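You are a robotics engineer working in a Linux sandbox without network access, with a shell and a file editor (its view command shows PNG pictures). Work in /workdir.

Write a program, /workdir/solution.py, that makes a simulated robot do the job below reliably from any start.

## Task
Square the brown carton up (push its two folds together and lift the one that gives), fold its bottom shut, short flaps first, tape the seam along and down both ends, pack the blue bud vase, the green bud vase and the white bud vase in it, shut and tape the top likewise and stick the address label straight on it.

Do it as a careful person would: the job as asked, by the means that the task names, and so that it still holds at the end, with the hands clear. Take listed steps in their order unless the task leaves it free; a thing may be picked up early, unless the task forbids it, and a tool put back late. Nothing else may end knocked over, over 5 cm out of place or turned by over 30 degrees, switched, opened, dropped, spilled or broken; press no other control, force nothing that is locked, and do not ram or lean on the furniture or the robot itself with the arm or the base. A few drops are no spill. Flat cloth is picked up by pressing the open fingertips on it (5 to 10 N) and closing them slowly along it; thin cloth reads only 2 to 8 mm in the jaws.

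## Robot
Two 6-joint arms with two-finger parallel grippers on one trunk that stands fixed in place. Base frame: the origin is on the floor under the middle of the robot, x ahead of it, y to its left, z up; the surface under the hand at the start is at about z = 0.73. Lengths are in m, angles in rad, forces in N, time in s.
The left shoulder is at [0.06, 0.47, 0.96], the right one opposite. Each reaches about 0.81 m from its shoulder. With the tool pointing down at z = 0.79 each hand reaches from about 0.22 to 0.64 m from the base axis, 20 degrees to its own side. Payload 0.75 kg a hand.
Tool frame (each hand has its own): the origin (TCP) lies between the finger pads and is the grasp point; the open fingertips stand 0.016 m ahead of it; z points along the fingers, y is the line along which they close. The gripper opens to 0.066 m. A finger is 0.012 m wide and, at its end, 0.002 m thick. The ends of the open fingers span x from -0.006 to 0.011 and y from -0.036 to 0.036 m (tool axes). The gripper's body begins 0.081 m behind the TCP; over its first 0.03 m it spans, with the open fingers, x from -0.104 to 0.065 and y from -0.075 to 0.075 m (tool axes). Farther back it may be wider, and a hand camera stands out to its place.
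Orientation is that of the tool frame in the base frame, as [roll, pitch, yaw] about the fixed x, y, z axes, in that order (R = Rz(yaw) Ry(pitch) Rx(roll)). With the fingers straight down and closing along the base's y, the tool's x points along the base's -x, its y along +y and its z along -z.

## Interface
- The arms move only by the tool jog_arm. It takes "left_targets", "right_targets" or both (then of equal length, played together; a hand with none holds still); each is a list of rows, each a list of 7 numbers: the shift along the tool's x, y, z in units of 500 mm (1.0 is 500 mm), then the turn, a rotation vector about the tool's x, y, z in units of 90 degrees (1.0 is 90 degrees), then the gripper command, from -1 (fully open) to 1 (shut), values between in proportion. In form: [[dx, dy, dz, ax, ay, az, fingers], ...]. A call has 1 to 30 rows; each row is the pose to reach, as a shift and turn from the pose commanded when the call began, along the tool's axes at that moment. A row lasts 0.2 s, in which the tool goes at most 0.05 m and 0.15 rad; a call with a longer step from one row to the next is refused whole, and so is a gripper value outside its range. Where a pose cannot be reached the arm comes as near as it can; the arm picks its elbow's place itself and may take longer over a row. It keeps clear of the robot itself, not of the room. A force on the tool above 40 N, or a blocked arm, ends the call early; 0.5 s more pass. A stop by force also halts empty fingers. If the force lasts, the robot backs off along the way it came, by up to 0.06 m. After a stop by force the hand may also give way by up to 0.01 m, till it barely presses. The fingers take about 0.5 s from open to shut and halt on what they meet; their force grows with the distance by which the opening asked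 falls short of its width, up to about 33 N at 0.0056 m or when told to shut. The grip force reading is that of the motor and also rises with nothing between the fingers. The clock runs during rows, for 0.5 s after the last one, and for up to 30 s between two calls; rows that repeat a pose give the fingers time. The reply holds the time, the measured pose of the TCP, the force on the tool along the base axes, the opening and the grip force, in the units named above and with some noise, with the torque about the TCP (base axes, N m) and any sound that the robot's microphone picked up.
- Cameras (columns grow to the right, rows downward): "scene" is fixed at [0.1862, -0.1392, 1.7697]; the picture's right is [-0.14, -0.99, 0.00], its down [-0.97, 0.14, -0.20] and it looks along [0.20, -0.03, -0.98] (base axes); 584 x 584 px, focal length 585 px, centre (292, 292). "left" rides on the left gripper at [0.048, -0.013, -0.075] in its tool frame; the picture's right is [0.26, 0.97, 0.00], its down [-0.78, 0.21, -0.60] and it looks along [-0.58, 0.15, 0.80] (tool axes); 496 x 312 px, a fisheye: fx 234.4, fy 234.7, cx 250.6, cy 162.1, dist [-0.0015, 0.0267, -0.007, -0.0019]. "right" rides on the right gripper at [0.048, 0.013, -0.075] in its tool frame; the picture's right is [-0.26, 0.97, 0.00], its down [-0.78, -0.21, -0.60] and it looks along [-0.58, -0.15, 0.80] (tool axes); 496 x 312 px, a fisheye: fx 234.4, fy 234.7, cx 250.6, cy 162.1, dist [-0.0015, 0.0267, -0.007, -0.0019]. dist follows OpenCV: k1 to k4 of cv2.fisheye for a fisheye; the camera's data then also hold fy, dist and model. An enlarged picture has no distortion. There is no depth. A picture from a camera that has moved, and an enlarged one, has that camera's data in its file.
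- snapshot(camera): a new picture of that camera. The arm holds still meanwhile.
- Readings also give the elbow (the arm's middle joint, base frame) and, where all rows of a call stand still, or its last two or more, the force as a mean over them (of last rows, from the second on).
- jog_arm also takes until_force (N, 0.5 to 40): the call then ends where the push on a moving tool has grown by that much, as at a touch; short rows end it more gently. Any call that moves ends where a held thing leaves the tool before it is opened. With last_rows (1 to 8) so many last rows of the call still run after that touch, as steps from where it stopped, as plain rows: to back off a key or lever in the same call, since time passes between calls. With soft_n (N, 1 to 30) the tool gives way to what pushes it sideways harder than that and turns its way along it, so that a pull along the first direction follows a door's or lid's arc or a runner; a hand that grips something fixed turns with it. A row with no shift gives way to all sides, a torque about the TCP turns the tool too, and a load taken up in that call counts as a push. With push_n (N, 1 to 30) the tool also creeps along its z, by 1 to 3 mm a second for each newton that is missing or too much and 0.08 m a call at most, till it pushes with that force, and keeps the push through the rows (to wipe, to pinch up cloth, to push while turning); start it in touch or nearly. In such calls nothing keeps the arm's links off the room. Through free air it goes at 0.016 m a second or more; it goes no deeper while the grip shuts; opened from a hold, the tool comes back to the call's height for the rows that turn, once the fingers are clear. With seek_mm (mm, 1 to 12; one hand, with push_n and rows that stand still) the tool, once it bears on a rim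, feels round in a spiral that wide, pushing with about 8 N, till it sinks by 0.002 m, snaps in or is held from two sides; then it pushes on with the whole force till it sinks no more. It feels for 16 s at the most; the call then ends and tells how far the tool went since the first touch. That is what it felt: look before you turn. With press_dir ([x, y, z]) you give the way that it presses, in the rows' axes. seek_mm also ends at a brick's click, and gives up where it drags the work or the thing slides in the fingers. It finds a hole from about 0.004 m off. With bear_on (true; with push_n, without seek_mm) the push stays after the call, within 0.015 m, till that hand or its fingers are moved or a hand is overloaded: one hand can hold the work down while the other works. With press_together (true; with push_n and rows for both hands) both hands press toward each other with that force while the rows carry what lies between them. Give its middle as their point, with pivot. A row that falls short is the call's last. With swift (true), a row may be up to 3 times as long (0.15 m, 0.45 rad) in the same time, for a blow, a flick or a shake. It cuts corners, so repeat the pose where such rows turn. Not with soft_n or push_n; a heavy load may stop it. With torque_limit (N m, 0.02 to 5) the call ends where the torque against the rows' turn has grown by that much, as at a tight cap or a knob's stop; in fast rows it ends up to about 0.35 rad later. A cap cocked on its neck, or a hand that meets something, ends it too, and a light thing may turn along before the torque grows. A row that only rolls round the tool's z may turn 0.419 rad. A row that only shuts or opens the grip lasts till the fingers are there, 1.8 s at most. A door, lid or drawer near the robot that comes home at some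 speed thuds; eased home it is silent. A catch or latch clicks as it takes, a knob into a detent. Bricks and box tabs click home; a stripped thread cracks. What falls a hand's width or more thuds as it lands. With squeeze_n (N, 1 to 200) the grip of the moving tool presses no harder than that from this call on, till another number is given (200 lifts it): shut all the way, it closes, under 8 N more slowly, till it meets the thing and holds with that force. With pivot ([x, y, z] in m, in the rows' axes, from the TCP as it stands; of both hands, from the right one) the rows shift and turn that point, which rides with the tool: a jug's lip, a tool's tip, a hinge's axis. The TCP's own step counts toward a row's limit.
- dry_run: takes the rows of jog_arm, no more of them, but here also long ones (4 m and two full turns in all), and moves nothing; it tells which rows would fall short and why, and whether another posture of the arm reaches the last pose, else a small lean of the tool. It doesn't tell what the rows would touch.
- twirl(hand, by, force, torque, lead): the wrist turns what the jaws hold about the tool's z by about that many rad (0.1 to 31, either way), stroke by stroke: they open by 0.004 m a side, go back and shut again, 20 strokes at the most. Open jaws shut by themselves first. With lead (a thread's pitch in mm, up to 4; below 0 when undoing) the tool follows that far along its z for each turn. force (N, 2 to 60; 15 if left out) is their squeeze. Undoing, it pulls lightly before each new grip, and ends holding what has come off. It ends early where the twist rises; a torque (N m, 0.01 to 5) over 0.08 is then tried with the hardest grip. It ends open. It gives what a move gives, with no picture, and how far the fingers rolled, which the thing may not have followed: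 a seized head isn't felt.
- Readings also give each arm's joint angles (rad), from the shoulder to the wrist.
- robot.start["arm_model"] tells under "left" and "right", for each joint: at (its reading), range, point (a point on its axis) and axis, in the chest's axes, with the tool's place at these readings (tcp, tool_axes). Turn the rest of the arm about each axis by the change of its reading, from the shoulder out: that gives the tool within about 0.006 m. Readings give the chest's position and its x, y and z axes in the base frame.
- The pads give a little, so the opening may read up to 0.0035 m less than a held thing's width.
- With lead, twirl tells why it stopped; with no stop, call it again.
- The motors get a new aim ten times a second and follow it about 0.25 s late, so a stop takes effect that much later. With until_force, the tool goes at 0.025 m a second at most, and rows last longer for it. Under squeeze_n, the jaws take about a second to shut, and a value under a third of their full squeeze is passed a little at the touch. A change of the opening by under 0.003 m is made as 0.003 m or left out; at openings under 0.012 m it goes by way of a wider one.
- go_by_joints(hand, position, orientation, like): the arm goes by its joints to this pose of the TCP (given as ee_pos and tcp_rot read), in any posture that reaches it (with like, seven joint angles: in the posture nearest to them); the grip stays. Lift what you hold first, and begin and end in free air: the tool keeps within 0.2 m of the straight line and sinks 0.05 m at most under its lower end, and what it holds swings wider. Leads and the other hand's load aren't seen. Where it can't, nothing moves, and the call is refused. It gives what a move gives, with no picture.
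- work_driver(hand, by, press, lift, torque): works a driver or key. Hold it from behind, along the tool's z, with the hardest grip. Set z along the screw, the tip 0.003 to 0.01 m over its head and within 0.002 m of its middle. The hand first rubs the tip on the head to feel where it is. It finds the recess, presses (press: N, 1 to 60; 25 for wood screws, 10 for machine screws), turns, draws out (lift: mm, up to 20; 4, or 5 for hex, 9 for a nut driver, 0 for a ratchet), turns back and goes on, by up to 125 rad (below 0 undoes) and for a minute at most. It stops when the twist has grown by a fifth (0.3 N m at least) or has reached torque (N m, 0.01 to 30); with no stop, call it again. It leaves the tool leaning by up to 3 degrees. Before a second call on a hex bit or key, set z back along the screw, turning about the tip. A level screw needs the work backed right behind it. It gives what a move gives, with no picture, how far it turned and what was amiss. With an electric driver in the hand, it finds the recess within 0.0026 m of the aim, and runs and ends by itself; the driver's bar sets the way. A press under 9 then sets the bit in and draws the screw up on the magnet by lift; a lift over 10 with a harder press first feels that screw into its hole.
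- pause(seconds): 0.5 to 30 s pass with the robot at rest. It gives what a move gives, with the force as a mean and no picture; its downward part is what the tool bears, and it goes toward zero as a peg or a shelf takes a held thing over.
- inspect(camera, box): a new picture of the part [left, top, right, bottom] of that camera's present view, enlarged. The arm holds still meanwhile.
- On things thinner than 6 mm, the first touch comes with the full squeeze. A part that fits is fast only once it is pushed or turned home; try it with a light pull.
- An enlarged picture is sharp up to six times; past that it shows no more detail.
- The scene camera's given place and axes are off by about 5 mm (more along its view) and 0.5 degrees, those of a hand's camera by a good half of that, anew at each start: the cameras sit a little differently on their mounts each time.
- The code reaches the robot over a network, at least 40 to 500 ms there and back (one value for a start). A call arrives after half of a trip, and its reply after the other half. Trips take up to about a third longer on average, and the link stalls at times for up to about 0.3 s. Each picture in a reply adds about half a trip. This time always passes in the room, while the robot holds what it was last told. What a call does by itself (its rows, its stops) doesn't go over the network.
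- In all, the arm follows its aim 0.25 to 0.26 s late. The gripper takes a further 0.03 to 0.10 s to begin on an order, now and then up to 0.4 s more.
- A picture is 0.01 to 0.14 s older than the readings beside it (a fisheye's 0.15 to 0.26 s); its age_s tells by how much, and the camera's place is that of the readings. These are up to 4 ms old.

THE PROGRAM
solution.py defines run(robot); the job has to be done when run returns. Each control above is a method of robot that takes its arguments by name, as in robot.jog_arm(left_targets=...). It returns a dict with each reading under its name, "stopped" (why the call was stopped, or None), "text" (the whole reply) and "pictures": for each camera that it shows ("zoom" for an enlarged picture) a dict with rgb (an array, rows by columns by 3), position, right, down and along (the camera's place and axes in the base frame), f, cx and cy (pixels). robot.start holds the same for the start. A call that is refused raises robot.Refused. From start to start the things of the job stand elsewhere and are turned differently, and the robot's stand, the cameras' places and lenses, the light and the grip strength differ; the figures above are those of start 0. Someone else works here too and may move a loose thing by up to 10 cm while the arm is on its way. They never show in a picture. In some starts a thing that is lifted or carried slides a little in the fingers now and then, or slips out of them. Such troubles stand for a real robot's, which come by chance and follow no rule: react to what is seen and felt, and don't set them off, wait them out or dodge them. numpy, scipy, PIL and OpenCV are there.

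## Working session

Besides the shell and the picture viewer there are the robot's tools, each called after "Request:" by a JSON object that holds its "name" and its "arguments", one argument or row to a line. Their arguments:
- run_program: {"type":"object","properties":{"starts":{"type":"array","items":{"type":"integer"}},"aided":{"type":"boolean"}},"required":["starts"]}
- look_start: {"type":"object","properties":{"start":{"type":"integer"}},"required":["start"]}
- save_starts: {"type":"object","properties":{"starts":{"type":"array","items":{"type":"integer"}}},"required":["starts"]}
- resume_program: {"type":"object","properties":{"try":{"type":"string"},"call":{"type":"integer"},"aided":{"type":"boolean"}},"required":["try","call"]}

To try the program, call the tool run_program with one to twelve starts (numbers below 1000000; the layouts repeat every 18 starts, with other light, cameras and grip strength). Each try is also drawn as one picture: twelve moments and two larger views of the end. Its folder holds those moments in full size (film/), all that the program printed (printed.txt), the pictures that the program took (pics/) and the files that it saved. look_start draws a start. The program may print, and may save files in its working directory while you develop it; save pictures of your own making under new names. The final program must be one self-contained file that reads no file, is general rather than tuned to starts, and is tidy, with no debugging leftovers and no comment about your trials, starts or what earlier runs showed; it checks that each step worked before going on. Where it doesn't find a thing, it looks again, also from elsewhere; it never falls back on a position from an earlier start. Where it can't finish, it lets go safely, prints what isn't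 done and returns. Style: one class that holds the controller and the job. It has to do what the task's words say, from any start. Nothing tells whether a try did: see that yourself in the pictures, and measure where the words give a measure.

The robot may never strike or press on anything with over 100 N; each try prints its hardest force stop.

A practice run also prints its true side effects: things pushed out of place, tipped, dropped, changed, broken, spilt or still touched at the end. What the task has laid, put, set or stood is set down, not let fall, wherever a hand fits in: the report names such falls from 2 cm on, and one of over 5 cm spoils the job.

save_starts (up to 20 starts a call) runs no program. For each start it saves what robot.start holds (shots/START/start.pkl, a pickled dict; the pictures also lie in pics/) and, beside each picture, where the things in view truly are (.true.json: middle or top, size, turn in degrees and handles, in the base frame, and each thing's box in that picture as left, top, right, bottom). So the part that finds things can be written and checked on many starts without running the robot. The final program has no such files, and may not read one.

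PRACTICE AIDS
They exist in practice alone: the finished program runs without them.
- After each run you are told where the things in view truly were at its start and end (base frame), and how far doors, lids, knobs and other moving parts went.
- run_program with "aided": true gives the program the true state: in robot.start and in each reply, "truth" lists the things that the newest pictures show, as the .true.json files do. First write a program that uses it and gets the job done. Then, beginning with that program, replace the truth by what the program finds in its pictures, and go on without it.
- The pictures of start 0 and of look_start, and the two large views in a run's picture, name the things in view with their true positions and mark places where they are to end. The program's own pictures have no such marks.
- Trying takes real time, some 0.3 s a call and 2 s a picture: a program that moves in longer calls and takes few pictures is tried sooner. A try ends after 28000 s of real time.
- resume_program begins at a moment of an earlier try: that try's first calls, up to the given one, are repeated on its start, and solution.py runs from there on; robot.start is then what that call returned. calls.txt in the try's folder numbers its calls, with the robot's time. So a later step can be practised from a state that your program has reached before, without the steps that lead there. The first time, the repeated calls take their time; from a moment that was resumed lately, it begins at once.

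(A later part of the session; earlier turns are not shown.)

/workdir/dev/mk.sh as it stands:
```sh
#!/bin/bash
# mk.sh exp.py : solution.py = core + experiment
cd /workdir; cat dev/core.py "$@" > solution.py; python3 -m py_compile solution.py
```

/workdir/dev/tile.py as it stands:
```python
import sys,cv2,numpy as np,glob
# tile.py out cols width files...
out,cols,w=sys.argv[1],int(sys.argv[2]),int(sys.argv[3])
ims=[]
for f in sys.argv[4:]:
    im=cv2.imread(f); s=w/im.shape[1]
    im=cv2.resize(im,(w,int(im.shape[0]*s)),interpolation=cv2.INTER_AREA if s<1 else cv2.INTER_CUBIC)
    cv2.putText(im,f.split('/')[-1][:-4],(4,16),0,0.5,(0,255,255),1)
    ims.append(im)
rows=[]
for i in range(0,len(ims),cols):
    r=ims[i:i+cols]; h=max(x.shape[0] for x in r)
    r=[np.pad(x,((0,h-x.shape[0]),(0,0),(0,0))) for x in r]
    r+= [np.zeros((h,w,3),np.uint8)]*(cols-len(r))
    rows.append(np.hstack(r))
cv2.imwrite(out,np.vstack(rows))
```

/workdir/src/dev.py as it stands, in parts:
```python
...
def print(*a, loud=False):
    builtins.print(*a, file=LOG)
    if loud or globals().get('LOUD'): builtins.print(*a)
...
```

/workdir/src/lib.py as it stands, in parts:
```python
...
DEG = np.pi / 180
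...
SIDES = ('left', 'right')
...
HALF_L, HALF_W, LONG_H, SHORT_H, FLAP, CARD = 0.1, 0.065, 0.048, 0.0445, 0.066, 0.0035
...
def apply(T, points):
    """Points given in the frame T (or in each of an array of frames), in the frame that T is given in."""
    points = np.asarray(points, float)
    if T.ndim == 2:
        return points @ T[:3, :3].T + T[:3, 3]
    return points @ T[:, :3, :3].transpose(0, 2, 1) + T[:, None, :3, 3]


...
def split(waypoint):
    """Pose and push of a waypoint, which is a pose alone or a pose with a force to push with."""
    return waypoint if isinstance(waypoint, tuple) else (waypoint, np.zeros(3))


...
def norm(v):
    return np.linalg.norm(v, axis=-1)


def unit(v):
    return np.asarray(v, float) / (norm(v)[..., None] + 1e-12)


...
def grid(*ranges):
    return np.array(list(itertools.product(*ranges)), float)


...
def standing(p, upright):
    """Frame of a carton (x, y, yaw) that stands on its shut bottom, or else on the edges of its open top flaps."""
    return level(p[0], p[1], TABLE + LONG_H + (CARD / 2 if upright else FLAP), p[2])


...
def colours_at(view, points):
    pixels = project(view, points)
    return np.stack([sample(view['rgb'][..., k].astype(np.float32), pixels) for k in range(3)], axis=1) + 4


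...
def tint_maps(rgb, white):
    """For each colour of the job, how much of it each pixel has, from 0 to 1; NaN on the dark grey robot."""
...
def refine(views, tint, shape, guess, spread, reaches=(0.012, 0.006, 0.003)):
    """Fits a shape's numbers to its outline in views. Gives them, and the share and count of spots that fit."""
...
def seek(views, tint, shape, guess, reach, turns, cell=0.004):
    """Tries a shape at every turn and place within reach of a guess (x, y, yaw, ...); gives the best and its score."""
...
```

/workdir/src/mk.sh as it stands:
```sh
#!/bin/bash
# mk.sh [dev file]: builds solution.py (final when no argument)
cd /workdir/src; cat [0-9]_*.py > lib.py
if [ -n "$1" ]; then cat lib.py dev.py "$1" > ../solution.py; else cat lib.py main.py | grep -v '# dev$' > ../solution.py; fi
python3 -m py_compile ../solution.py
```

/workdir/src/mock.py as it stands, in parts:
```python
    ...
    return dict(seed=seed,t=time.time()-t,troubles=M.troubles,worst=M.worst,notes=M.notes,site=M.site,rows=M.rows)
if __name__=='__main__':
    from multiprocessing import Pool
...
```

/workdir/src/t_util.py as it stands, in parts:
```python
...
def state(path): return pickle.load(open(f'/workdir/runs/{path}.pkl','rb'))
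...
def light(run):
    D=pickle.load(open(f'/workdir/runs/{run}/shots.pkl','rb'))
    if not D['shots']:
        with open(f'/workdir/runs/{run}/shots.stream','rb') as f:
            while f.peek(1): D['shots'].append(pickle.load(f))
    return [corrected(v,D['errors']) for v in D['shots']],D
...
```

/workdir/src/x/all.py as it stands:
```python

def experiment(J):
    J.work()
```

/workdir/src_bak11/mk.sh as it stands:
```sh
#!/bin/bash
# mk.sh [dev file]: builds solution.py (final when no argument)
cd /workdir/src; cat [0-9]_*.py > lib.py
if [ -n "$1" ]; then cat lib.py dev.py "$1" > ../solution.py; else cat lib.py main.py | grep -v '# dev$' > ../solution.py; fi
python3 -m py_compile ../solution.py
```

```bash
cd /workdir/src; cat 2_models.py; sed -n 1,226p 3_vision.py; cat t66.py; cat t_util.py; cat dev.py
```

```text
# ---------------------------------------------------------------- shapes of the things, each a list of convex solids

CUBE = grid((0, 1), (0, 1), (0, 1))
RING = np.array([toward(angle) for angle in np.arange(20) * np.pi / 10])
VASE_RADIUS, BOARD_TOP, LABEL_Z = 0.0265, TABLE + 0.012, TABLE + 0.075
LABEL_HALF = np.array([0.051, 0.03, 0.0001])
BOARD_HALF, FEEDER_HALF = np.array([0.095, 0.085, 0.006]), np.array([0.06, 0.06, 0.0375])
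GUN_Z = TABLE + 0.029
GUN_HUB, GUN_HANDLE = np.array([-0.106, 0.06, 0.0]), np.array([-0.227, 0.033, 0.0])


def brick(centre, half):
    return np.asarray(centre) + (2 * CUBE - 1) * half


def drum(centre, *rings):
    """A round solid through the rings (radius, height)."""
    return np.vstack([centre + RING * radius + Z * height for radius, height in rings])


def placed(T, solids):
    return [apply(T, solid) for solid in solids]


def carton(skew, upper, lower):
    """Walls and flaps in the carton's frame; the flaps' angles, inward, go near, front, far, back."""
    u, v = X * HALF_L, toward(skew) * HALF_W
    corners, solids = [u - v, u + v, v - u, -u - v, u - v], []
    for k in range(4):
        start, edge, height = corners[k], corners[k + 1] - corners[k], LONG_H if k % 2 else SHORT_H
        along = edge / np.hypot(edge[0], edge[1])
        out = np.array([along[1], -along[0], 0])
        solids.append(start - Z * height + CUBE @ [edge, 2 * height * Z, out * CARD])
        for up, angle in ((Z, upper[k]), (-Z, lower[k])):
            reach, face = up * np.cos(angle) - out * np.sin(angle), out * np.cos(angle) + up * np.sin(angle)
            hinge = start + along * 0.004 + (out - face) * CARD / 2 + up * height
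            solids.append(hinge + CUBE @ [edge - along * 0.008, reach * FLAP, face * CARD])
    return solids


def lying(x, y, yaw, skew):
    """Frame of a carton that lies on a long wall; its upper flaps are those toward the robot."""
    return pose([x, y, TABLE + CARD + HALF_W * np.sin(skew)], spin(2, yaw) @ spin(0, np.pi / 2))


FLAT_CARTON = carton(FLAT_SKEW, np.zeros(4), np.zeros(4))


def flat_shape(p):
    return placed(lying(*p, FLAT_SKEW), FLAT_CARTON)


def tube_shape(p, shut):
    return placed(lying(*p), carton(p[3], np.zeros(4), np.full(4, np.pi / 2 * shut)))


def standing(p, upright):
    """Frame of a carton (x, y, yaw) that stands on its shut bottom, or else on the edges of its open top flaps."""
    return level(p[0], p[1], TABLE + LONG_H + (CARD / 2 if upright else FLAP), p[2])


def box_shape(p, upright):
    """A standing carton: x, y, yaw, skew and the angles of its four upper flaps."""
    return placed(standing(p, upright), carton(p[3], p[4:8], np.full(4, np.pi / 2 * upright)))


def board_shape(p):
    return placed(level(p[0], p[1], TABLE + BOARD_HALF[2], p[2]), [brick(0 * Z, BOARD_HALF)])


def feeder_shape(p):
    return placed(level(p[0], p[1], (TABLE + LABEL_Z) / 2, p[2]), [brick(0 * Z, FEEDER_HALF)])


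def label_shape(p, height=LABEL_Z):
    return placed(level(p[0], p[1], height, p[2]), [brick(0 * Z, LABEL_HALF)])


def held_label_shape(p):
    """The free part of a label that the hand holds: place and yaw of its far end, its lean and that end's height."""
    return placed(level(p[0], p[1], p[4], p[2]) @ pose(0 * Z, spin(1, p[3])),
                  [brick(-0.034 * X, LABEL_HALF * [2 / 3, 1, 1])])


# The red parts of the tape gun. Its frame lies in the roller, x toward the nose, z out of the hub.
GUN_RED = [drum(GUN_HUB, (0.037, 0.0235), (0.037, 0.0245)),
           np.vstack([GUN_HANDLE + octant * ([0.0575, 0.0035, 0.009] + 0.007 * unit(CUBE[1:7]))
                      for octant in 2 * CUBE - 1])]


def gun_shape(p):
    return placed(level(p[0], p[1], GUN_Z, p[2]), GUN_RED)


GLAZE = [drum(0 * Z, (0.0215, 0.025), (0.0232, 0.032), (0.0208, 0.042), (0.0143, 0.051), (0.008, 0.056)),
         drum(0 * Z, (0.0088, 0.056), (0.0088, 0.064)), drum(0 * Z, (0.0112, 0.0685), (0.0112, 0.07))]


def vase_shape(foot, colour):
    """The glazed part of a vase, above its brown sleeve. The darker the glaze, the more edge is lost in gloss."""
    swell = {'blue': 1.0, 'green': 1.035, 'white': 1.095}[colour]
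    return [solid * [swell, swell, 1] + foot for solid in GLAZE]


def vase_blocks(foot):
    return [(pose(foot + 0.022 * Z), (VASE_RADIUS, 0.022)), (pose(foot + 0.055 * Z), (0.014, 0.015))]


def board_blocks(p):
    return [(level(p[0], p[1], TABLE + BOARD_HALF[2], p[2]), BOARD_HALF)]


def feeder_blocks(p):
    frame = level(p[0], p[1], LABEL_Z, p[2])
    return [(frame @ pose([0.032, 0, -FEEDER_HALF[2]]), FEEDER_HALF),
            (frame @ pose(-0.009 * Z), LABEL_HALF + 0.009 * Z)]


def gun_blocks(p):
    frame = level(p[0], p[1], GUN_Z, p[2])
    return [(frame @ pose(GUN_HUB), (0.056, 0.03)), (frame @ pose([-0.22, 0.03, 0]), (0.075, 0.018, 0.03)),
            (frame @ pose([-0.03, 0.01, 0]), (0.045, 0.028, 0.03))]


def carton_blocks(solids, frame):
    """A block round the carton's solids, along the axes of a frame."""
    corners = apply(inverse(frame), np.vstack(solids))
    return [(frame @ pose((corners.min(axis=0) + corners.max(axis=0)) / 2), np.ptp(corners, axis=0) / 2)]


# ---------------------------------------------------------------- pictures

def project(view, points):
    d = points - view['position']
    x, y, z = d @ view['right'], d @ view['down'], d @ view['along']
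    if view.get('model') == 'fisheye':
        r = np.hypot(x, y) + 1e-12
        angle = np.arctan2(r, z)
        scale = angle * np.polyval([*view['dist'][::-1], 1], np.minimum(angle, 1.3) ** 2) / r
    else:
        scale = 1 / np.maximum(z, 1e-3)
    return np.stack([view['cx'] + view['f'] * x * scale, view['cy'] + view.get('fy', view['f']) * y * scale], axis=-1)


def moved(view, T):
    """The view with its camera carried along by the motion T."""
    axes = {name: T[:3, :3] @ view[name] for name in ('right', 'down', 'along')}
    return dict(view, position=apply(T, view['position']), **axes)


def sample(image, pixels):
    """Values of a one-channel image at these pixels; NaN outside it."""
    flat = np.asarray(pixels, np.float32).reshape(-1, 2) - 0.5
    padded = np.resize(flat, (len(flat) // 1000 + 1, 1000, 2))
    values = cv2.remap(image, padded, None, cv2.INTER_LINEAR, borderMode=cv2.BORDER_CONSTANT, borderValue=np.nan)
    return values.ravel()[:len(flat)].reshape(np.shape(pixels)[:-1])


def colours_at(view, points):
    pixels = project(view, points)
    return np.stack([sample(view['rgb'][..., k].astype(np.float32), pixels) for k in range(3)], axis=1) + 4


def table_colour(view):
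    """The colour that the bare table has in a camera, scaled to a mean of one; None where it shows too little of it."""
    colours = colours_at(view, grid(np.linspace(0.3, 0.6, 30), np.linspace(-0.7, 0.15, 70), [TABLE]))
    colours = colours[np.isfinite(colours[:, 0]) & (colours.max(axis=1) < 255) & (colours.min(axis=1) > 60)]
    if len(colours) < 100:
        return None
    colours = colours[colours[:, 2] > 0.85 * np.percentile(colours[:, 2], 95)]
    return np.median(colours / colours.mean(axis=1, keepdims=True), axis=0)


def tint_maps(rgb, white):
    """For each colour of the job, how much of it each pixel has, from 0 to 1; NaN on the dark grey robot."""
    image = (cv2.GaussianBlur(rgb.astype(np.float32), (0, 0), 0.7) + 4) / white.astype(np.float32)
    r, g, b = np.log(image).transpose(2, 0, 1)
    light = image.mean(axis=2) / np.percentile(image.mean(axis=2), 92)
    grey = (light < 0.45) & (r - b < 0.13) & (np.abs(g - r) < 0.25) & (b - g < 0.35)
    robot = cv2.dilate(cv2.morphologyEx(grey.astype(np.uint8), cv2.MORPH_OPEN, np.ones((3, 3))), np.ones((5, 5))) > 0
    maps = {'brown': (r - b) / 0.34, 'wood': (r - b) / 0.17, 'red': (r - g - 0.45) / 0.45,
            'blue': (b - r - 0.15) / 0.5, 'green': np.minimum(g - r - 0.08, g - b + 0.15) / 0.25}
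    maps = {name: np.where(robot & (name in ('brown', 'wood')), np.nan, np.clip(value, 0, 1)).astype(np.float32)
            for name, value in maps.items()}
    maps['wood'] -= np.clip((r - b - 0.24) / 0.08, 0, 1)
    plain = np.clip(1 - (np.abs(r - b + 0.1) - 0.12) / 0.22, 0, 1) * np.clip((0.25 - g + r) / 0.15, 0, 1)
    maps['white'] = (plain * np.clip((light - 0.25) / 0.2, 0, 1)).astype(np.float32)
    maps['navy'] = (np.clip((b - r - 0.1) / 0.12, 0, 1) * np.clip((0.6 - light) / 0.2, 0, 1)).astype(np.float32)
    maps['paper'] = (plain * np.clip((light - 0.15) / 0.7, 0, 1)).astype(np.float32)
    return maps


def rim(view, solid):
    """Indices of a convex solid's corners along its outline in a view."""
    rays = solid - view['position']
    axis = unit(rays.mean(axis=0))
    across = unit(np.cross(axis, view['down']))
    plane = rays @ np.array([across, np.cross(axis, across)]).T / np.maximum(rays @ axis, 1e-3)[:, None]
    return cv2.convexHull((1000 * plane).astype(np.float32), returnPoints=False).ravel()


def outline(view, solids, spacing):
    """Spots on the joint outline of solids: weights on their corners, pixels and outward normals."""
    corners, first = np.vstack(solids), 0
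    cover = np.zeros((2 * view['rgb'].shape[0], 2 * view['rgb'].shape[1]), np.uint8)
    weights, pixels, normals = [], [], []
    for solid in solids:
        ring = rim(view, solid) + first
        ends, first = np.roll(ring, -1), first + len(solid)
        lengths = norm(corners[ends] - corners[ring])
        counts = np.ceil(lengths / spacing).astype(int)
        edge = np.repeat(np.arange(len(ring)), counts)
        part = np.concatenate([(np.arange(n) + 0.5) / n for n in counts])
        spots = np.zeros((len(edge), len(corners)))
        spots[np.arange(len(edge)), ring[edge]], spots[np.arange(len(edge)), ends[edge]] = 1 - part, part
        at = project(view, spots @ corners)
        tangent = unit(project(view, spots @ corners + 0.01 * (corners[ends] - corners[ring])[edge]) - at)
        normal = tangent[:, ::-1] * [1, -1]
        normal *= np.sign(np.sum((at - at.mean(axis=0)) * normal))
        hull = cv2.convexHull(np.clip(2 * np.vstack([at, project(view, corners[ring])]), -4e3, 4e3).astype(np.int32))
        cv2.fillConvexPoly(cover, hull, 1)
        long = lengths[edge] > min(0.005, lengths.max() / 2)
        weights, pixels, normals = weights + [spots[long]], pixels + [at[long]], normals + [normal[long]]
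    weights, pixels, normals = np.vstack(weights), np.vstack(pixels), np.vstack(normals)
    cover = cover.astype(np.float32)
    bare = (sample(cover, 2 * (pixels + 1.5 * normals)) < 0.5) & (sample(cover, 2 * (pixels + 4 * normals)) < 0.5)
    return weights[bare], pixels[bare], normals[bare]


def find_edges(view, tint, solids, reach, spacing=0.008):
    """Where the tint really ends, within reach (m) of each outline spot; also how many spots are in view."""
    weights, pixels, normals = outline(view, solids, spacing)
    span = np.clip(reach * view['f'] / norm(np.vstack(solids).mean(axis=0) - view['position']), 2, 40)
    steps = np.arange(-span, span + 0.1, 0.25)
    line = pixels[:, None] + steps[None, :, None] * normals[:, None]
    image, side = view['maps'][tint], 1.5 * normals[:, None]
    drop = sample(image, line - side) - sample(image, line + side)
    seen = np.isfinite(drop[:, len(steps) // 2])
    drop = np.nan_to_num(drop)
    best = (drop * (1 - 0.4 * np.abs(steps) / span)).argmax(axis=1)
    near = drop * (np.abs(steps - steps[best][:, None]) <= 2)
    peak = np.maximum(near - 0.6 * near.max(axis=1, keepdims=True), 0) + 1e-9
    found = pixels + (peak @ steps / peak.sum(axis=1))[:, None] * normals
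    good = seen & (near.max(axis=1) > 0.3)
    return {'weights': weights[good], 'pixels': found[good], 'normals': normals[good], 'seen': int(seen.sum())}


def edge_errors(view, corners, edges):
    """How far (mm) the outline lies from the edges found."""
    points = edges['weights'] @ corners
    pixels = np.sum((project(view, points) - edges['pixels']) * edges['normals'], axis=1)
    return pixels * norm(points - view['position']) * 1000 / view['f']


def softened(errors):
    """Errors, given in units of a tolerance, so that those far beyond it count for little in a fit."""
    return np.sign(errors) * np.sqrt(np.log1p(errors ** 2))


def refine(views, tint, shape, guess, spread, reaches=(0.012, 0.006, 0.003)):
    """Fits a shape's numbers to its outline in views. Gives them, and the share and count of spots that fit."""
    guess, spread = np.asarray(guess, float), np.asarray(spread, float)
    p = guess
    for reach in reaches:
        edges = [find_edges(view, tint, shape(p), reach) for view in views]

        def errors(numbers):
            corners = np.vstack(shape(numbers))
            return np.concatenate([edge_errors(view, corners, found) for view, found in zip(views, edges)])

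        def misfit(numbers):
            return np.concatenate([250 * reach * softened(errors(numbers) / (250 * reach)),
                                   3 * (numbers - guess) / spread])

        p = least_squares(misfit, p, x_scale=spread, max_nfev=12).x
    hits = int(np.sum(np.abs(errors(p)) < 2))
    return p, hits / max(1, sum(found['seen'] for found in edges)), hits


def seek(views, tint, shape, guess, reach, turns, cell=0.004):
    """Tries a shape at every turn and place within reach of a guess (x, y, yaw, ...); gives the best and its score."""
    guess = np.asarray(guess, float)
    corners = np.vstack(shape(guess))
    height, band = corners[:, 2].mean(), max(3, round(0.02 / cell)) | 1
    half = int((1.5 * norm(corners[:, :2] - guess[:2]).max() + 0.03) / cell)
    slack = int(reach / cell)
    axis = np.arange(-half - slack, half + slack + 1) * cell
    plane = np.stack(np.broadcast_arrays(guess[0] + axis, guess[1] + axis[:, None], height), axis=-1)
    images = [np.nan_to_num(2 * sample(view['maps'][tint], project(view, plane)) - 1) for view in views]
    best = (-np.inf, guess)
    for turn in turns:
        p = guess + turn * (np.arange(len(guess)) == 2)
        score, solids = 0, shape(p)
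        for view, image in zip(views, images):
            inside = np.zeros((2 * half + 1, 2 * half + 1), np.uint8)
            for solid in solids:
                rays = solid - view['position']
                hit = view['position'] + rays * ((height - view['position'][2]) / np.minimum(rays[:, 2:], -0.02))
                cells = np.round((hit[:, :2] - guess[:2]) / cell + half).astype(np.int32)
                cv2.fillConvexPoly(inside, cv2.convexHull(cells), 1)
            kernel = np.ones((band, band))
            core, around = inside.astype(np.float32), (cv2.dilate(inside, kernel) - inside).astype(np.float32)
            core -= 0.7 * cv2.erode(inside, kernel)
            template = core / core.sum() - around / max(around.sum(), 1)
            score = score + cv2.matchTemplate(image, template, cv2.TM_CCORR) / 2
        _, top, _, spot = cv2.minMaxLoc(score / len(views))
        if top > best[0]:
            p[:2] += (np.array(spot) - slack) * cell
            best = (top, p)
    return best[1], best[0]


def changed(before, after, blocks):
    """The share of the blocks' tops that looks different in two views."""
    square = grid(*[np.linspace(-0.7, 0.7, 6)] * 2, [1])
    points = np.vstack([apply(T, square * np.take(half, [0, -2, -1])) for T, half in blocks])
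    return np.mean(norm(np.log(colours_at(before, points) / colours_at(after, points))) > 0.2)


def seen_mean(values):
    """Each row's mean over the values that were in view; NaN where under a third were."""
    seen = np.isfinite(values).sum(axis=1)
    return np.where(3 * seen >= values.shape[1], np.nansum(values, axis=1) / np.maximum(seen, 1), np.nan)


def seek_vase(views, colour, centre, reach, height, cell=0.003):
    """Tries a vase at every place within reach: glaze with the brown sleeve round it. Gives its foot or None."""
    axis = np.arange(-reach, reach + cell / 2, cell)
    feet = grid(centre[0] + axis, centre[1] + axis, [0])
    feet[:, 2] = height(feet)
    glaze = np.vstack([RING[::4] * 0.017 + 0.036 * Z, RING[2::4] * 0.01 + 0.044 * Z])
    scores = []
    for view in views:
        facing = RING[RING @ unit((view['position'] - centre) * [1, 1, 0]) > -0.2]
        sleeve = np.vstack([facing * 0.026 + 0.022 * Z, facing[::2] * 0.0265 + 0.012 * Z])
        inner, outer, brown = (seen_mean(sample(view['maps'][tint], project(view, feet[:, None] + spots)))
                               for tint, spots in ((colour, glaze), (colour, sleeve), ('brown', sleeve)))
        scores.append((inner - outer) * (0.3 + 0.7 * brown))
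    scores = np.nansum(scores, axis=0) / np.maximum(np.isfinite(scores).sum(axis=0), min(2, len(views)))
    x, y, z = feet[scores.argmax()]
    spot, share, _ = refine(views, colour, lambda p: vase_shape([*p, z], colour), [x, y], [0.01, 0.01], (0.005, 0.003))
    return np.array([*spot, z]) if scores.max() > 0.55 and share > 0.2 else None


def vase_below(view, foot):
    """Finds a vase close below a hand by its round edges: throat, lip and sleeve. Gives its foot or None."""
    edges = ((0.005, 0.0605), (0.0085, 0.07), (0.0115, 0.07), (0.0255, 0.03))
    rings = [np.vstack([RING * (radius + side) + height * Z for radius, height in edges]) for side in (-0.0008, 0.0008)]
    for cell in (0.001, 0.0002):
        feet = foot + cell * grid(range(-18, 19), range(-18, 19), [0])
        inner, outer = (np.log(colours_at(view, np.vstack(feet[:, None] + ring))) for ring in rings)
        scores = np.nan_to_num(np.minimum(norm(inner - outer), 0.4)).reshape(len(feet), -1).mean(axis=1)
        foot = feet[scores.argmax()]
    return foot if scores.max() > 0.2 else None


from t_util import *
import sys,os
def load(path,white=None):
    v=json.load(open(path+'.json')); v['rgb']=np.ascontiguousarray(cv2.imread(path+'.png')[:,:,::-1]); return v
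print(load('/workdir/runs/143_start4054/pics/553_zoom').keys())
V,D=light('136_start4062'); print([k for k in V[-1]])
import sys,pickle,time,glob,json
sys.path.insert(0,'/workdir/dev')
from lay import things
sys.path.insert(0,'/workdir/src')
from lib import *
np.set_printoptions(precision=3,suppress=True,linewidth=200)
def prep(p,white=None):
    p=dict(p); 
    for k in('position','right','down','along'): p[k]=np.array(p[k])
    p['maps']=tint_maps(p['rgb'],table_colour(p) if white is None else white); return p
def draw(view,solids_list,crop=None):
    im=np.ascontiguousarray(view['rgb'][:,:,::-1])
    for solids in solids_list:
        for u in outline(view,solids,0.008)[1]: cv2.circle(im,(int(u[0]),int(u[1])),1,(255,0,255),-1)
    return im
def tile(ims,cols,w,out='/workdir/view/a.png'):
    ims=[cv2.resize(i,(w,int(w*i.shape[0]/i.shape[1])),interpolation=cv2.INTER_AREA) for i in ims]; rows=[]
    for k in range(0,len(ims),cols):
        r=ims[k:k+cols]; h=max(i.shape[0] for i in r); row=np.zeros((h,w*cols,3),np.uint8)
        for j,i in enumerate(r): row[:i.shape[0],j*w:(j+1)*w]=i
        rows.append(row)
    cv2.imwrite(out,np.vstack(rows))
STARTS=list(range(18))+list(range(1001,1021))
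def shots(run):
    D=pickle.load(open(f'/workdir/runs/{run}/shots.pkl','rb')); out=[]
    for v in D['shots']:
        v=dict(v); v['maps']=tint_maps(v['rgb'],v['white']); v['raw']=v; out.append(corrected(v,D['errors']))
    return out,D
def state(path): return pickle.load(open(f'/workdir/runs/{path}.pkl','rb'))
def obst(d,without=()): return [b for n,bs in d['blocks'].items() if n not in without for b in bs]
def light(run):
    D=pickle.load(open(f'/workdir/runs/{run}/shots.pkl','rb'))
    if not D['shots']:
        with open(f'/workdir/runs/{run}/shots.stream','rb') as f:
            while f.peek(1): D['shots'].append(pickle.load(f))
    return [corrected(v,D['errors']) for v in D['shots']],D
def mapped(v): return dict(v,maps=tint_maps(v['rgb'],v['white']))


# ================================================================ development only
import pickle, time, traceback, builtins
LOG = open('log.txt', 'w', buffering=1)
def print(*a, loud=False):
    builtins.print(*a, file=LOG)
    if loud or globals().get('LOUD'): builtins.print(*a)
np.set_printoptions(precision=3, suppress=True, linewidth=200)


def true_box(things):
    A, B = [], []
    side = {'left': (-0.10175, 0, 0.0445), 'right': (0.10175, 0, 0.0445), 'front': (0, 0.06675, 0.048), 'back': (0, -0.06675, 0.048)}
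    for t in things:
        w = t['name'].split()
        if w[:2] != ['brown', 'carton'] or w[-1] == 'inside': continue
        x, y, h = side['front' if len(w) == 2 else w[2]]
        if w[-1] == 'flap': A.append([x, y, h if w[3] == 'top' else -h]); B.append(t['pivot'])
        else: A.append([x, y, 0]); B.append(t['centre'])
    if len(A) < 3: return None
    A, B = np.array(A), np.array(B); R = Rotation.align_vectors(B - B.mean(0), A - A.mean(0))[0].as_matrix()
    return pose(B.mean(0) - R @ A.mean(0), R)


def true_gun(things, guess):
    g = [t for t in things if t['name'] == 'red tape gun']
    if not g: return None
    g = g[0]
    def T(v): return pose(guess[:3, 3] + v[:3], Rotation.from_rotvec(v[3:]).as_matrix() @ guess[:3, :3])
    def f(v):
        G = T(v); x = G[:3, 0]
        r = [G[:3] @ [-0.1415, 0.051, 0, 1] - g['centre'], G[:3] @ [-0.2345, 0.0335, 0, 1] - g['handles'][0], [0.1 * (np.arccos(G[2, 2]) - g['tilt'] * DEG)], 0.002 * v[3:], [0.1 * (x[1] * np.cos(g['yaw'] * DEG) - x[0] * np.sin(g['yaw'] * DEG))]]
        r.append([0.5 * (np.abs(G[2, :3]) @ [0.307, 0.125, 0.058] - g['foot_top_z'][1] + g['foot_top_z'][0])])
        return np.concatenate(r)
    return T(min((least_squares(f, np.r_[0, 0, 0, guess[:3, 1] * a]) for a in (0.01, 0.3, -0.3)), key=lambda r: r.cost).x)


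class Spy:
    """Passes calls on to the robot and keeps the last reply, the truth and the time."""
    def __init__(self, robot):
        self.inner, self.start, self.Refused = robot, robot.start, robot.Refused
        self.things, self.known, self.time, self.calls, self.last = [], {}, 0, 0, robot.start
    def __getattr__(self, name):
        def call(**k):
            try: r = getattr(self.inner, name)(**k)
            except self.Refused as e:
                print('   refused', name, str(e)[:120]); raise
            self.calls += 1; self.time = r.get('time', self.time)
            if 'left_ee_pos' in r: self.last = r
            if r.get('truth'):
                self.things = r['truth']
                for t in r['truth']: self.known[t['name']] = t
            extra = [l[:150] for l in r['text'].split('\n') if l and ('reach' in l or not l.startswith(('left', 'right', 'time', 'chest', 'stops so far', 'heard: rip')))]
            if extra and name in ('jog_arm', 'go_by_joints'): print('   >>', self.calls, extra)
            return r
        return call


class Dev(Packer):
    def __init__(self, robot, state=None):
        self.shots = []; self.tag = ''; self.log = []
        super().__init__(Spy(robot))
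        if state:
            d = pickle.load(open('/workdir/runs/' + state + '.pkl', 'rb')); self.robot.calls = d.pop('calls'); self.robot.known = d.pop('known')
            d['order'] = {s: Order(*o) for s, o in d['order'].items()}
            d['load'] = {s: Load(*o) for s, o in d['load'].items()}
            self.__dict__.update(d); self.stands = d.get('stands', self.box is not None)
            if self.leads['left'][1, 1] > 0.011: self.leads = {side: np.zeros((2, 6)) for side in SIDES}
            if 'STOOD' in globals(): self.__dict__.update(STOOD)
    def developed(self, picture, camera):
        v = super().developed(picture, camera)
        with open('shots.stream', 'ab') as f: pickle.dump(dict({k: x for k, x in v.items() if k != 'maps'}, call=self.robot.calls, truth=self.robot.things, tag=self.tag, errors=self.errors.copy(), white=np.median(self.whites[camera], axis=0) if self.whites[camera] else np.ones(3), qs=dict(self.q)), f)
        return v
    def play(self, orders, *a, **k):
        super().play(orders, *a, **k); self.jot(orders, 'jog')
    def send_by_joints(self, side, order):
        r = super().send_by_joints(side, order); self.jot([side], 'joints'); return r
    def jot(self, sides, how):
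        r = self.robot.last
        self.log += [(s, how, self.q[s].copy(), tuple(self.order[s]), np.r_[r[s + '_force'], r[s + '_wrist_torque']], self.tag, self.load[s].mass) for s in sides]
    def mark(self, name):
        self.wait(0.5)
        d = {k: v for k, v in self.__dict__.items() if k not in ('robot', 'shots', 'sightings', 'log') and not callable(v)}
        d['order'] = {s: tuple(o) for s, o in self.order.items()}; d['load'] = {s: tuple(o) for s, o in self.load.items()}; d['calls'] = self.robot.calls; d['known'] = self.robot.known
        d['sightings'] = [({k: x for k, x in v.items() if k not in ('maps', 'rgb')}, k, e) for v, k, e in self.sightings]
        pickle.dump(d, open(name + '.pkl', 'wb')); print('MARK', name, 'call', self.robot.calls, 't', self.robot.time)
    def note(self, *what): print('  ', *what)
    def attempt(self, name, step):
        self.tag = name; self.count = getattr(self, 'count', -1) + 1; self.mark('m%d' % self.count); print('STEP', self.count, name)
        try: return super().attempt(name, step)
        finally:
            self.see('after'); self.vrep()
            if self.box is not None and 'label' in name: self.lab('label')
    def recover(self):
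        print('TROUBLE', self.count, 'call', self.robot.calls, traceback.format_exc().strip().split('\n')[-1][-90:], loud=True); print(traceback.format_exc()[-900:]); self.rep(); self.see('trouble', half=0.4)
        print('  things', [(t['name'], t['centre'], t.get('tilt')) for t in self.robot.things if 'carton' not in t['name']])
        try: return super().recover()
        except Exception: print('IN RECOVER', traceback.format_exc()[-500:]); raise
    def save(self):
        pickle.dump(dict(shots=self.shots, errors=self.errors, known=self.robot.known, log=self.log), open('shots.pkl', 'wb'))
    def flaps(self):
        return ' '.join(''.join(w[0] for w in t['name'].split()[2:]) + '=%.1f' % t['now'] for t in sorted(self.robot.things, key=lambda t: t['name']) if 'now' in t)
    def grasp_from_truth(self):
        G0 = self.at('right') @ inverse(self.grasp); G = true_gun(self.robot.things, G0); B = true_box(self.robot.things)
        if G is None or B is None: return print('   gun unseen')
        G = shifted(G, standing(self.box, self.upright)[:3, 3] - B[:3, 3]) if not hasattr(self, 'gauge') else shifted(G, self.gauge)
        D = inverse(G0) @ G
        print('    gun slip', np.round(rotation_vector(D[:3, :3]) / DEG, 1), np.round(D[:3, 3] * 1000), 'roller', apply(inverse(standing(self.box, self.upright)), G[:3, 3]) - LONG_H * Z, self.opening['right'], len(self.heard), self.heard[-1:])
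        return G
    def lab(self, tag):
        self.zoom(standing(self.box, True)[:3, 3] + 0.05 * Z, 0.12); B = true_box(self.robot.things)
        for t in self.robot.things:
            if t['name'] == 'address label' and B is not None:
                B = B @ pose(0 * Z, spin(2, np.pi * (B[:3, 0] @ toward(self.box[2]) < 0)))
                print('   ', tag, np.round(1000 * (apply(inverse(B), t['centre']) - (LONG_H + CARD / 2) * Z), 1), 'yaw %.1f' % ((t['yaw'] - bearing(B[:3, 0]) / DEG) % 180 - 90), t['tilt'], t['foot_top_z'], 'box', B[:2, 3], round(bearing(B[:3, 0]) / DEG, 1))
    def vrep(self):
        B = true_box(self.robot.things)
        if B is not None and self.box is not None:
            if B[2, 2] < 0: return
            B = B @ pose(0 * Z, spin(2, np.pi * (B[:3, 0] @ toward(self.box[2]) < 0)))
            print('    vases', *[(np.round(1000 * (apply(inverse(B), t['centre']) + (LONG_H - CARD / 2 - 0.035) * Z)).astype(int).tolist(), t['tilt']) for t in self.robot.things if t['name'] == 'bud vase'])
    def legs(self, views, frame, side):
        for view in views:
            v = self.true(view)[0]; d = np.arange(0.004, 0.06, 0.002); spots = grid([-SIGN[side] * (HALF_L + CARD)], [0], LONG_H - d)
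            middle, *sides = (np.mean([np.log(colours_at(v, apply(frame, spots + (y + e) * Y))) @ [1, -1, 0] for e in np.linspace(-0.006, 0.006, 7)], axis=0) for y in (0.005, -0.04, 0.04))
            print('    leg', side, ''.join('#' if c > 0.035 else '.' for c in middle - np.maximum(*sides)), '(4mm + 2mm each)')
            yield view
    def rep(self, tag=''):
        r = self.robot.last
        print(' ', tag, *[f"{s[0]} {tip_of(self.at(s))} e{np.round((self.at(s) - self.goal(s))[:3, 3] * 1000).astype(int)} F{np.round(r[s + '_force']).astype(int)}" for s in SIDES])
    def see(self, tag='', at=(0.39, -0.2, 0.82), half=0.22):
        self.tag = tag; self.zoom(np.array(at), half); B = true_box(self.robot.things)
        print(f' [{self.robot.time:.0f}] {tag}:', self.flaps(), '' if B is None else f'box {B[:3, 3]} yaw {bearing(B[:3, 0]) / DEG:.1f} z {B[:3, 2].round(2)}')
        return B


def run(robot):
    job = Dev(robot, globals().get('STATE'))
    t0 = time.time()
    try: experiment(job)
    except Exception: print(traceback.format_exc()[-600:], loud=True)
    finally: job.save(); print('end', job.robot.time, 'calls', job.robot.calls, 'real %.0f' % (time.time() - t0), 'step', getattr(job, 'count', None), 'MB', __import__('resource').getrusage(0).ru_maxrss // 1024, loud=True)
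```

```bash
cd /workdir; cp -r src src_bak12; ls runs/143_start4052/pics | tail -30 | tr '\n' ' '; ls runs | tail -40 | tr '\n' ' '; python3 dev/tile.py view/a.png 3 500 runs/143_start4052/pics/508_zoom.png runs/143_start4052/pics/1031_zoom.png runs/143_start4054/pics/553_zoom.png; du -sh runs; df -h . | tail -1
```

```text
916_zoom.json 916_zoom.png 920_right.json 920_right.png 927_right.json 927_right.png 933_right.json 933_right.png 934_zoom.json 934_zoom.png 939_right.json 939_right.png 945_right.json 945_right.png 949_right.json 949_right.png 953_right.json 953_right.png 963_right.json 963_right.png 976_right.json 976_right.png 983_right.json 983_right.png 987_right.json 987_right.png 991_right.json 991_right.png 996_right.json 996_right.png 129_start4042 129_start4043 129_start4044 129_start4045 129_start4046 129_start4047 130_start4044 131_start4044 132_start4044 133_start4030 133_start4031 133_start4032 133_start4033 133_start4034 133_start4035 134_start4032 135_start4036 135_start4037 135_start4038 135_start4039 135_start4040 135_start4041 136_start4048 136_start4049 136_start4050 136_start4055 136_start4059 136_start4062 137_start4062 138_start4062 139_start4062 140_start4062 141_start4062 142_start4062 143_start4051 143_start4052 143_start4053 143_start4054 143_start4056 143_start4057 37G	runs
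/dev/vda        252G   39G   43G  48% /
```

View /workdir/view/a.png

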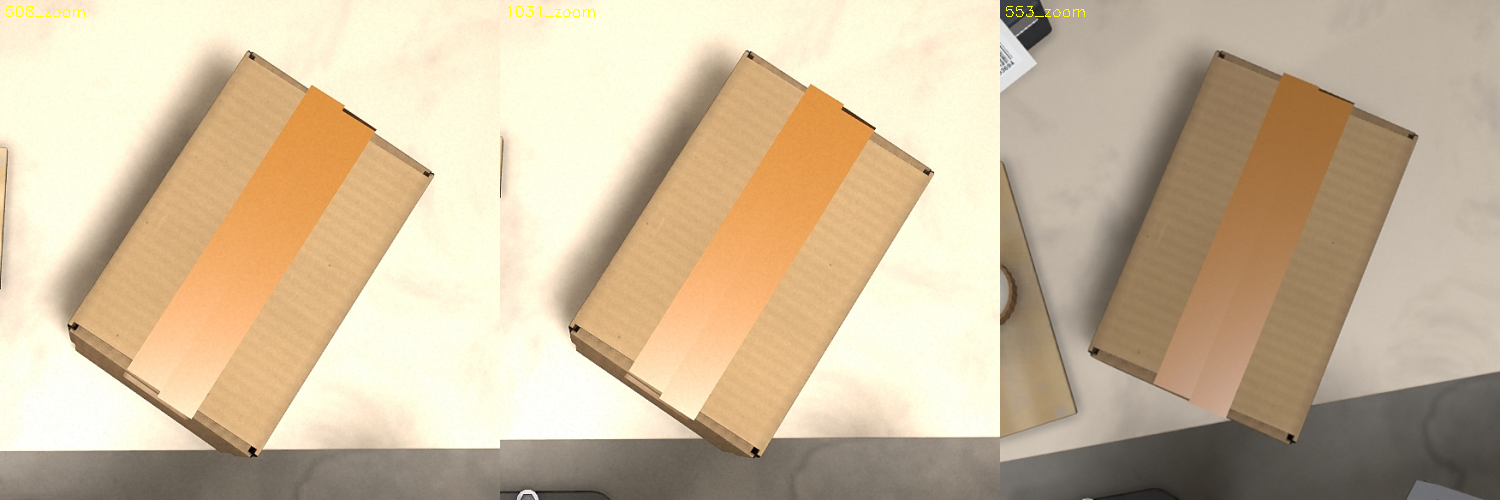

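```bash
cd /workdir/src; ./mk.sh x/all.py >/dev/null; cat > t67.py <<'EOF'
from t_util import *
def load(path):
    v=json.load(open(path+'.json')); v['rgb']=np.ascontiguousarray(cv2.imread(path+'.png')[:,:,::-1])
    for k in('position','right','down','along'): v[k]=np.array(v[k],float)
    return v
def patches(view,frame,spots):
    strips = spots[:, None] + np.linspace(-0.004, 0.004, 5)[:, None] * unit(spots[1] - spots[0])
    def c(y,half):
        p = strips[:, :, None] + np.linspace(y - half, y + half, 9)[:, None] * Y
        return np.median(colours_at(view, apply(frame, p.reshape(-1, 3))).reshape(len(spots), -1, 3), axis=1)
    return c(0,0.016),c(-0.042,0.008),c(0.042,0.008)
if __name__=='__main__':
  for path in ['143_start4052/pics/508_zoom','143_start4054/pics/553_zoom']:
    v=load('/workdir/runs/'+path); print(v.keys())
    s=load('/workdir/runs/'+path.split('/')[0]+'/pics/000_scene') if 0 else None
    w=np.median(v['rgb'][:60,-100:].reshape(-1,3),axis=0); w=w/w.mean()
    v['maps']=tint_maps(v['rgb'],w)
    shape=partial(box_shape,upright=False)
    g,sc=seek([v],'brown',shape,[0.39,-0.2,144*DEG,np.pi/2,*[np.pi/2]*4],0.1,np.arange(-20,21,4)*DEG)
    b,sh,_=refine([v],'brown',shape,g,[0.02,0.02,0.1,0.05]+[0.15]*4)
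    print(b,sh)
    m,l,r=patches(v,standing(b,False),grid(np.linspace(-0.09, 0.09, 19), [0], [LONG_H]))
    for a,b_,c in zip(m,l,r): print(a.round(),b_.round(),c.round(), np.round(np.log(a/np.sqrt(b_*c)),2))
EOF
python3 t67.py
```

```text
dict_keys(['position', 'right', 'down', 'along', 'f', 'cx', 'cy', 'age_s', 'rgb'])
[ 0.405 -0.171  2.559  1.543  1.571  1.571  1.571  1.571] 0.9396551724137931
[230. 155.  74.] [216. 177. 128.] [226. 184. 133.] [ 0.04 -0.15 -0.56]
[232. 157.  76.] [216. 177. 127.] [227. 185. 133.] [ 0.05 -0.14 -0.53]
[233. 157.  78.] [215. 176. 127.] [226. 184. 134.] [ 0.05 -0.13 -0.51]
[234. 160.  81.] [218. 177. 128.] [230. 187. 135.] [ 0.05 -0.13 -0.48]
[235. 161.  83.] [219. 178. 129.] [232. 189. 136.] [ 0.04 -0.13 -0.46]
[237. 163.  87.] [219. 179. 128.] [230. 188. 136.] [ 0.05 -0.12 -0.42]
[239. 166.  90.] [220. 179. 129.] [230. 188. 136.] [ 0.06 -0.1  -0.38]
[240. 167.  93.] [222. 181. 131.] [230. 188. 136.] [ 0.06 -0.1  -0.36]
[242. 171.  98.] [223. 183. 132.] [227. 186. 134.] [ 0.07 -0.07 -0.31]
[245. 173. 102.] [221. 180. 129.] [227. 186. 134.] [ 0.09 -0.06 -0.25]
[247. 176. 108.] [221. 179. 129.] [231. 188. 137.] [ 0.09 -0.04 -0.21]
[249. 180. 113.] [221. 180. 129.] [227. 186. 134.] [ 0.11 -0.02 -0.15]
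[253. 184. 120.] [222. 180. 128.] [228. 186. 135.] [ 0.12  0.01 -0.09]
[256. 189. 128.] [223. 181. 130.] [232. 189. 137.] [ 0.12  0.02 -0.04]
[258. 194. 136.] [223. 181. 130.] [236. 192. 140.] [0.12 0.04 0.01]
[259. 199. 146.] [223. 181. 130.] [235. 192. 139.] [0.12 0.07 0.08]
[258. 206. 155.] [223. 182. 130.] [233. 189. 138.] [0.12 0.11 0.15]
[259. 214. 167.] [227. 184. 133.] [232. 189. 138.] [0.12 0.14 0.21]
[258. 221. 176.] [229. 187. 135.] [228. 186. 136.] [0.12 0.17 0.26]
dict_keys(['position', 'right', 'down', 'along', 'f', 'cx', 'cy', 'age_s', 'rgb'])
[ 0.391 -0.219  2.579  1.543  1.571  1.571  1.571  1.571] 0.9611650485436893
[162. 110.  58.] [151. 125.  93.] [160. 133.  99.] [ 0.04 -0.16 -0.51]
[162. 111.  59.] [151. 125.  94.] [159. 133.  98.] [ 0.05 -0.14 -0.48]
[164. 113.  61.] [151. 124.  93.] [159. 133.  99.] [ 0.06 -0.13 -0.44]
[165. 115.  64.] [152. 126.  93.] [163. 136. 100.] [ 0.05 -0.13 -0.41]
[166. 116.  67.] [153. 127.  94.] [162. 135. 100.] [ 0.06 -0.12 -0.37]
[168. 118.  69.] [154. 127.  94.] [161. 134.  99.] [ 0.07 -0.1  -0.33]
[170. 120.  73.] [154. 128.  95.] [162. 135. 100.] [ 0.07 -0.09 -0.29]
[172. 123.  76.] [155. 129.  95.] [162. 135. 100.] [ 0.08 -0.07 -0.25]
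[173. 126.  80.] [156. 130.  96.] [159. 132.  98.] [ 0.1  -0.04 -0.19]
[175. 128.  83.] [154. 128.  94.] [161. 134.  99.] [ 0.1  -0.02 -0.15]
[177. 131.  88.] [154. 128.  94.] [162. 135. 100.] [ 0.11 -0.01 -0.1 ]
[178. 134.  93.] [155. 128.  94.] [159. 133.  98.] [ 0.13  0.03 -0.04]
[181. 137.  97.] [154. 127.  94.] [161. 134.  99.] [0.14 0.05 0.  ]
[183. 140. 102.] [156. 129.  95.] [163. 136. 101.] [0.14 0.06 0.04]
[186. 144. 108.] [156. 128.  95.] [164. 137. 101.] [0.15 0.08 0.1 ]
[189. 147. 114.] [155. 128.  95.] [163. 137. 101.] [0.17 0.11 0.15]
[190. 151. 119.] [156. 129.  95.] [163. 136. 101.] [0.18 0.13 0.19]
[193. 154. 125.] [158. 131.  97.] [162. 135. 101.] [0.19 0.15 0.24]
[195. 158. 131.] [160. 133.  98.] [159. 132.  99.] [0.2  0.18 0.28]
```

```bash
cd /workdir/src; cat > t68.py <<'EOF'
from t67 import *
for run in sys.argv[1:]:
    V,D=light(run)
    for mark,prev in (('m4',3),('m5',4),('m6',5),('m12',11),('m13',12)):
        try: d=state(run+'/'+mark)
        except Exception: continue
        c=d['calls']; vs=[v for v in V if v['call']<=c]
        hands=[[v for v in vs if v['camera']==s] for s in SIDES]
        # hand views of the last find_box: far from the box top by about 0.36
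        F=standing(d['box'],d['upright'])
        sel=[[v for v in h if abs(norm(v['position']-F[:3,3])-0.36)<0.06][-1] for h in hands]
        out=[]
        for v in sel:
            m,l,r=patches(v,F,grid(np.linspace(-0.09, 0.09, 19), [0], [LONG_H]))
            red=lambda c: np.log(c)@[1,-1,0]
            x=red(m)-np.maximum(red(l),red(r))
            out.append(''.join('#' if e>0.05 else '+' if e>0.035 else '.' for e in x)+' %.2f'%np.nanmin(x))
        print(run,mark.ljust(3),*out)
EOF
python3 t68.py 135_start4036 135_start4037 135_start4038 135_start4039 136_start4048 136_start4049 136_start4050 136_start4055
```

```text
135_start4036 m4  ................... -0.02 ................... -0.06
135_start4036 m5  ................... -0.05 ................... -0.08
135_start4036 m6  ################### 0.16 ################### 0.21
135_start4036 m12 ................... -0.09 ................... -0.58
135_start4036 m13 ################### 0.17 ################### 0.20
135_start4037 m4  ................... -0.01 ..................+ -0.09
135_start4037 m5  ................... -0.09 ................... -0.08
135_start4037 m6  ################### 0.17 ################### 0.22
135_start4037 m12 ................... -0.07 ................... -0.53
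135_start4037 m13 ################### 0.20 ################### 0.21
135_start4038 m4  ................... -0.01 ................... -0.08
135_start4038 m5  ................... -0.07 ................... -0.09
135_start4038 m6  ################### 0.16 ################### 0.20
135_start4038 m12 ................... -0.13 ................... -0.59
135_start4038 m13 ################### 0.15 ################### 0.21
135_start4039 m4  ................... -0.02 ................... -0.07
135_start4039 m5  ................... -0.04 ................... -0.08
135_start4039 m6  ################### 0.16 ################### 0.21
135_start4039 m12 ................... -0.06 ................... -0.58
135_start4039 m13 ################### 0.15 ################### 0.20
136_start4048 m4  ................... -0.01 ................... -0.08
136_start4048 m5  .......#........... -0.07 ................... -0.10
136_start4048 m6  ################### 0.14 ################### 0.20
136_start4048 m12 ................... -0.14 ................... -0.52
136_start4048 m13 ################### 0.13 ################### 0.20
136_start4049 m4  ................... -0.01 ................... -0.04
136_start4049 m5  ................... -0.08 ................... -0.05
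136_start4049 m6  ################### 0.17 ################### 0.20
136_start4049 m12 ................... -0.09 ................... -0.62
136_start4049 m13 ################### 0.15 ################### 0.21
136_start4050 m4  ................... -0.01 ................... -0.07
136_start4050 m5  ................... -0.11 ................... -0.09
136_start4050 m6  ################### 0.16 ################### 0.23
136_start4050 m12 .........+......... -0.16 ................... -0.61
136_start4050 m13 ################### 0.15 ################### 0.22
136_start4055 m4  ................... -0.02 ................... -0.08
136_start4055 m5  ......#+........... -0.11 ................... -0.09
136_start4055 m6  ################### 0.16 ################### 0.22
136_start4055 m12 ................... -0.10 ................... -0.67
136_start4055 m13 ################### 0.16 ################### 0.22
```

```bash
cd /workdir; ls runs/143_start4054/pics | grep png | sort -n | awk -F_ '$1>=330 && $1<=560' | tr '\n' ' '; sed -n 425,450p runs/143_start4054/calls.txt | cut -c1-200
```

```text
332_left.png 336_right.png 344_zoom.png 353_zoom.png 357_left.png 362_right.png 370_zoom.png 379_zoom.png 383_right.png 389_right.png 395_right.png 396_zoom.png 401_right.png 408_right.png 412_right.png 416_right.png 420_right.png 431_right.png 443_right.png 451_right.png 455_right.png 459_right.png 463_right.png 467_right.png 471_right.png 475_right.png 480_right.png 494_scene.png 497_zoom.png 501_left.png 504_left.png 509_right.png 513_right.png 524_zoom.png 531_zoom.png 535_left.png 538_left.png 543_right.png 547_right.png 553_zoom.png 559_zoom.png 425 695.4 s jog_arm
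426 696.7 s jog_arm
427 697.8 s pause
428 698.0 s snapshot
429 699.0 s jog_arm
430 700.5 s jog_arm
431 701.7 s pause
432 701.9 s snapshot
433 704.7 s jog_arm
434 707.7 s jog_arm
435 709.6 s jog_arm
436 710.7 s pause
437 710.9 s snapshot
438 712.2 s jog_arm
439 719.1 s jog_arm
440 723.8 s jog_arm
441 725.7 s jog_arm
442 726.6 s go_by_joints
443 727.5 s go_by_joints
444 729.2 s jog_arm
445 731.7 s jog_arm
446 733.8 s go_by_joints
447 736.7 s go_by_joints
448 737.6 s go_by_joints
449 738.5 s go_by_joints
450 738.7 s snapshot
```

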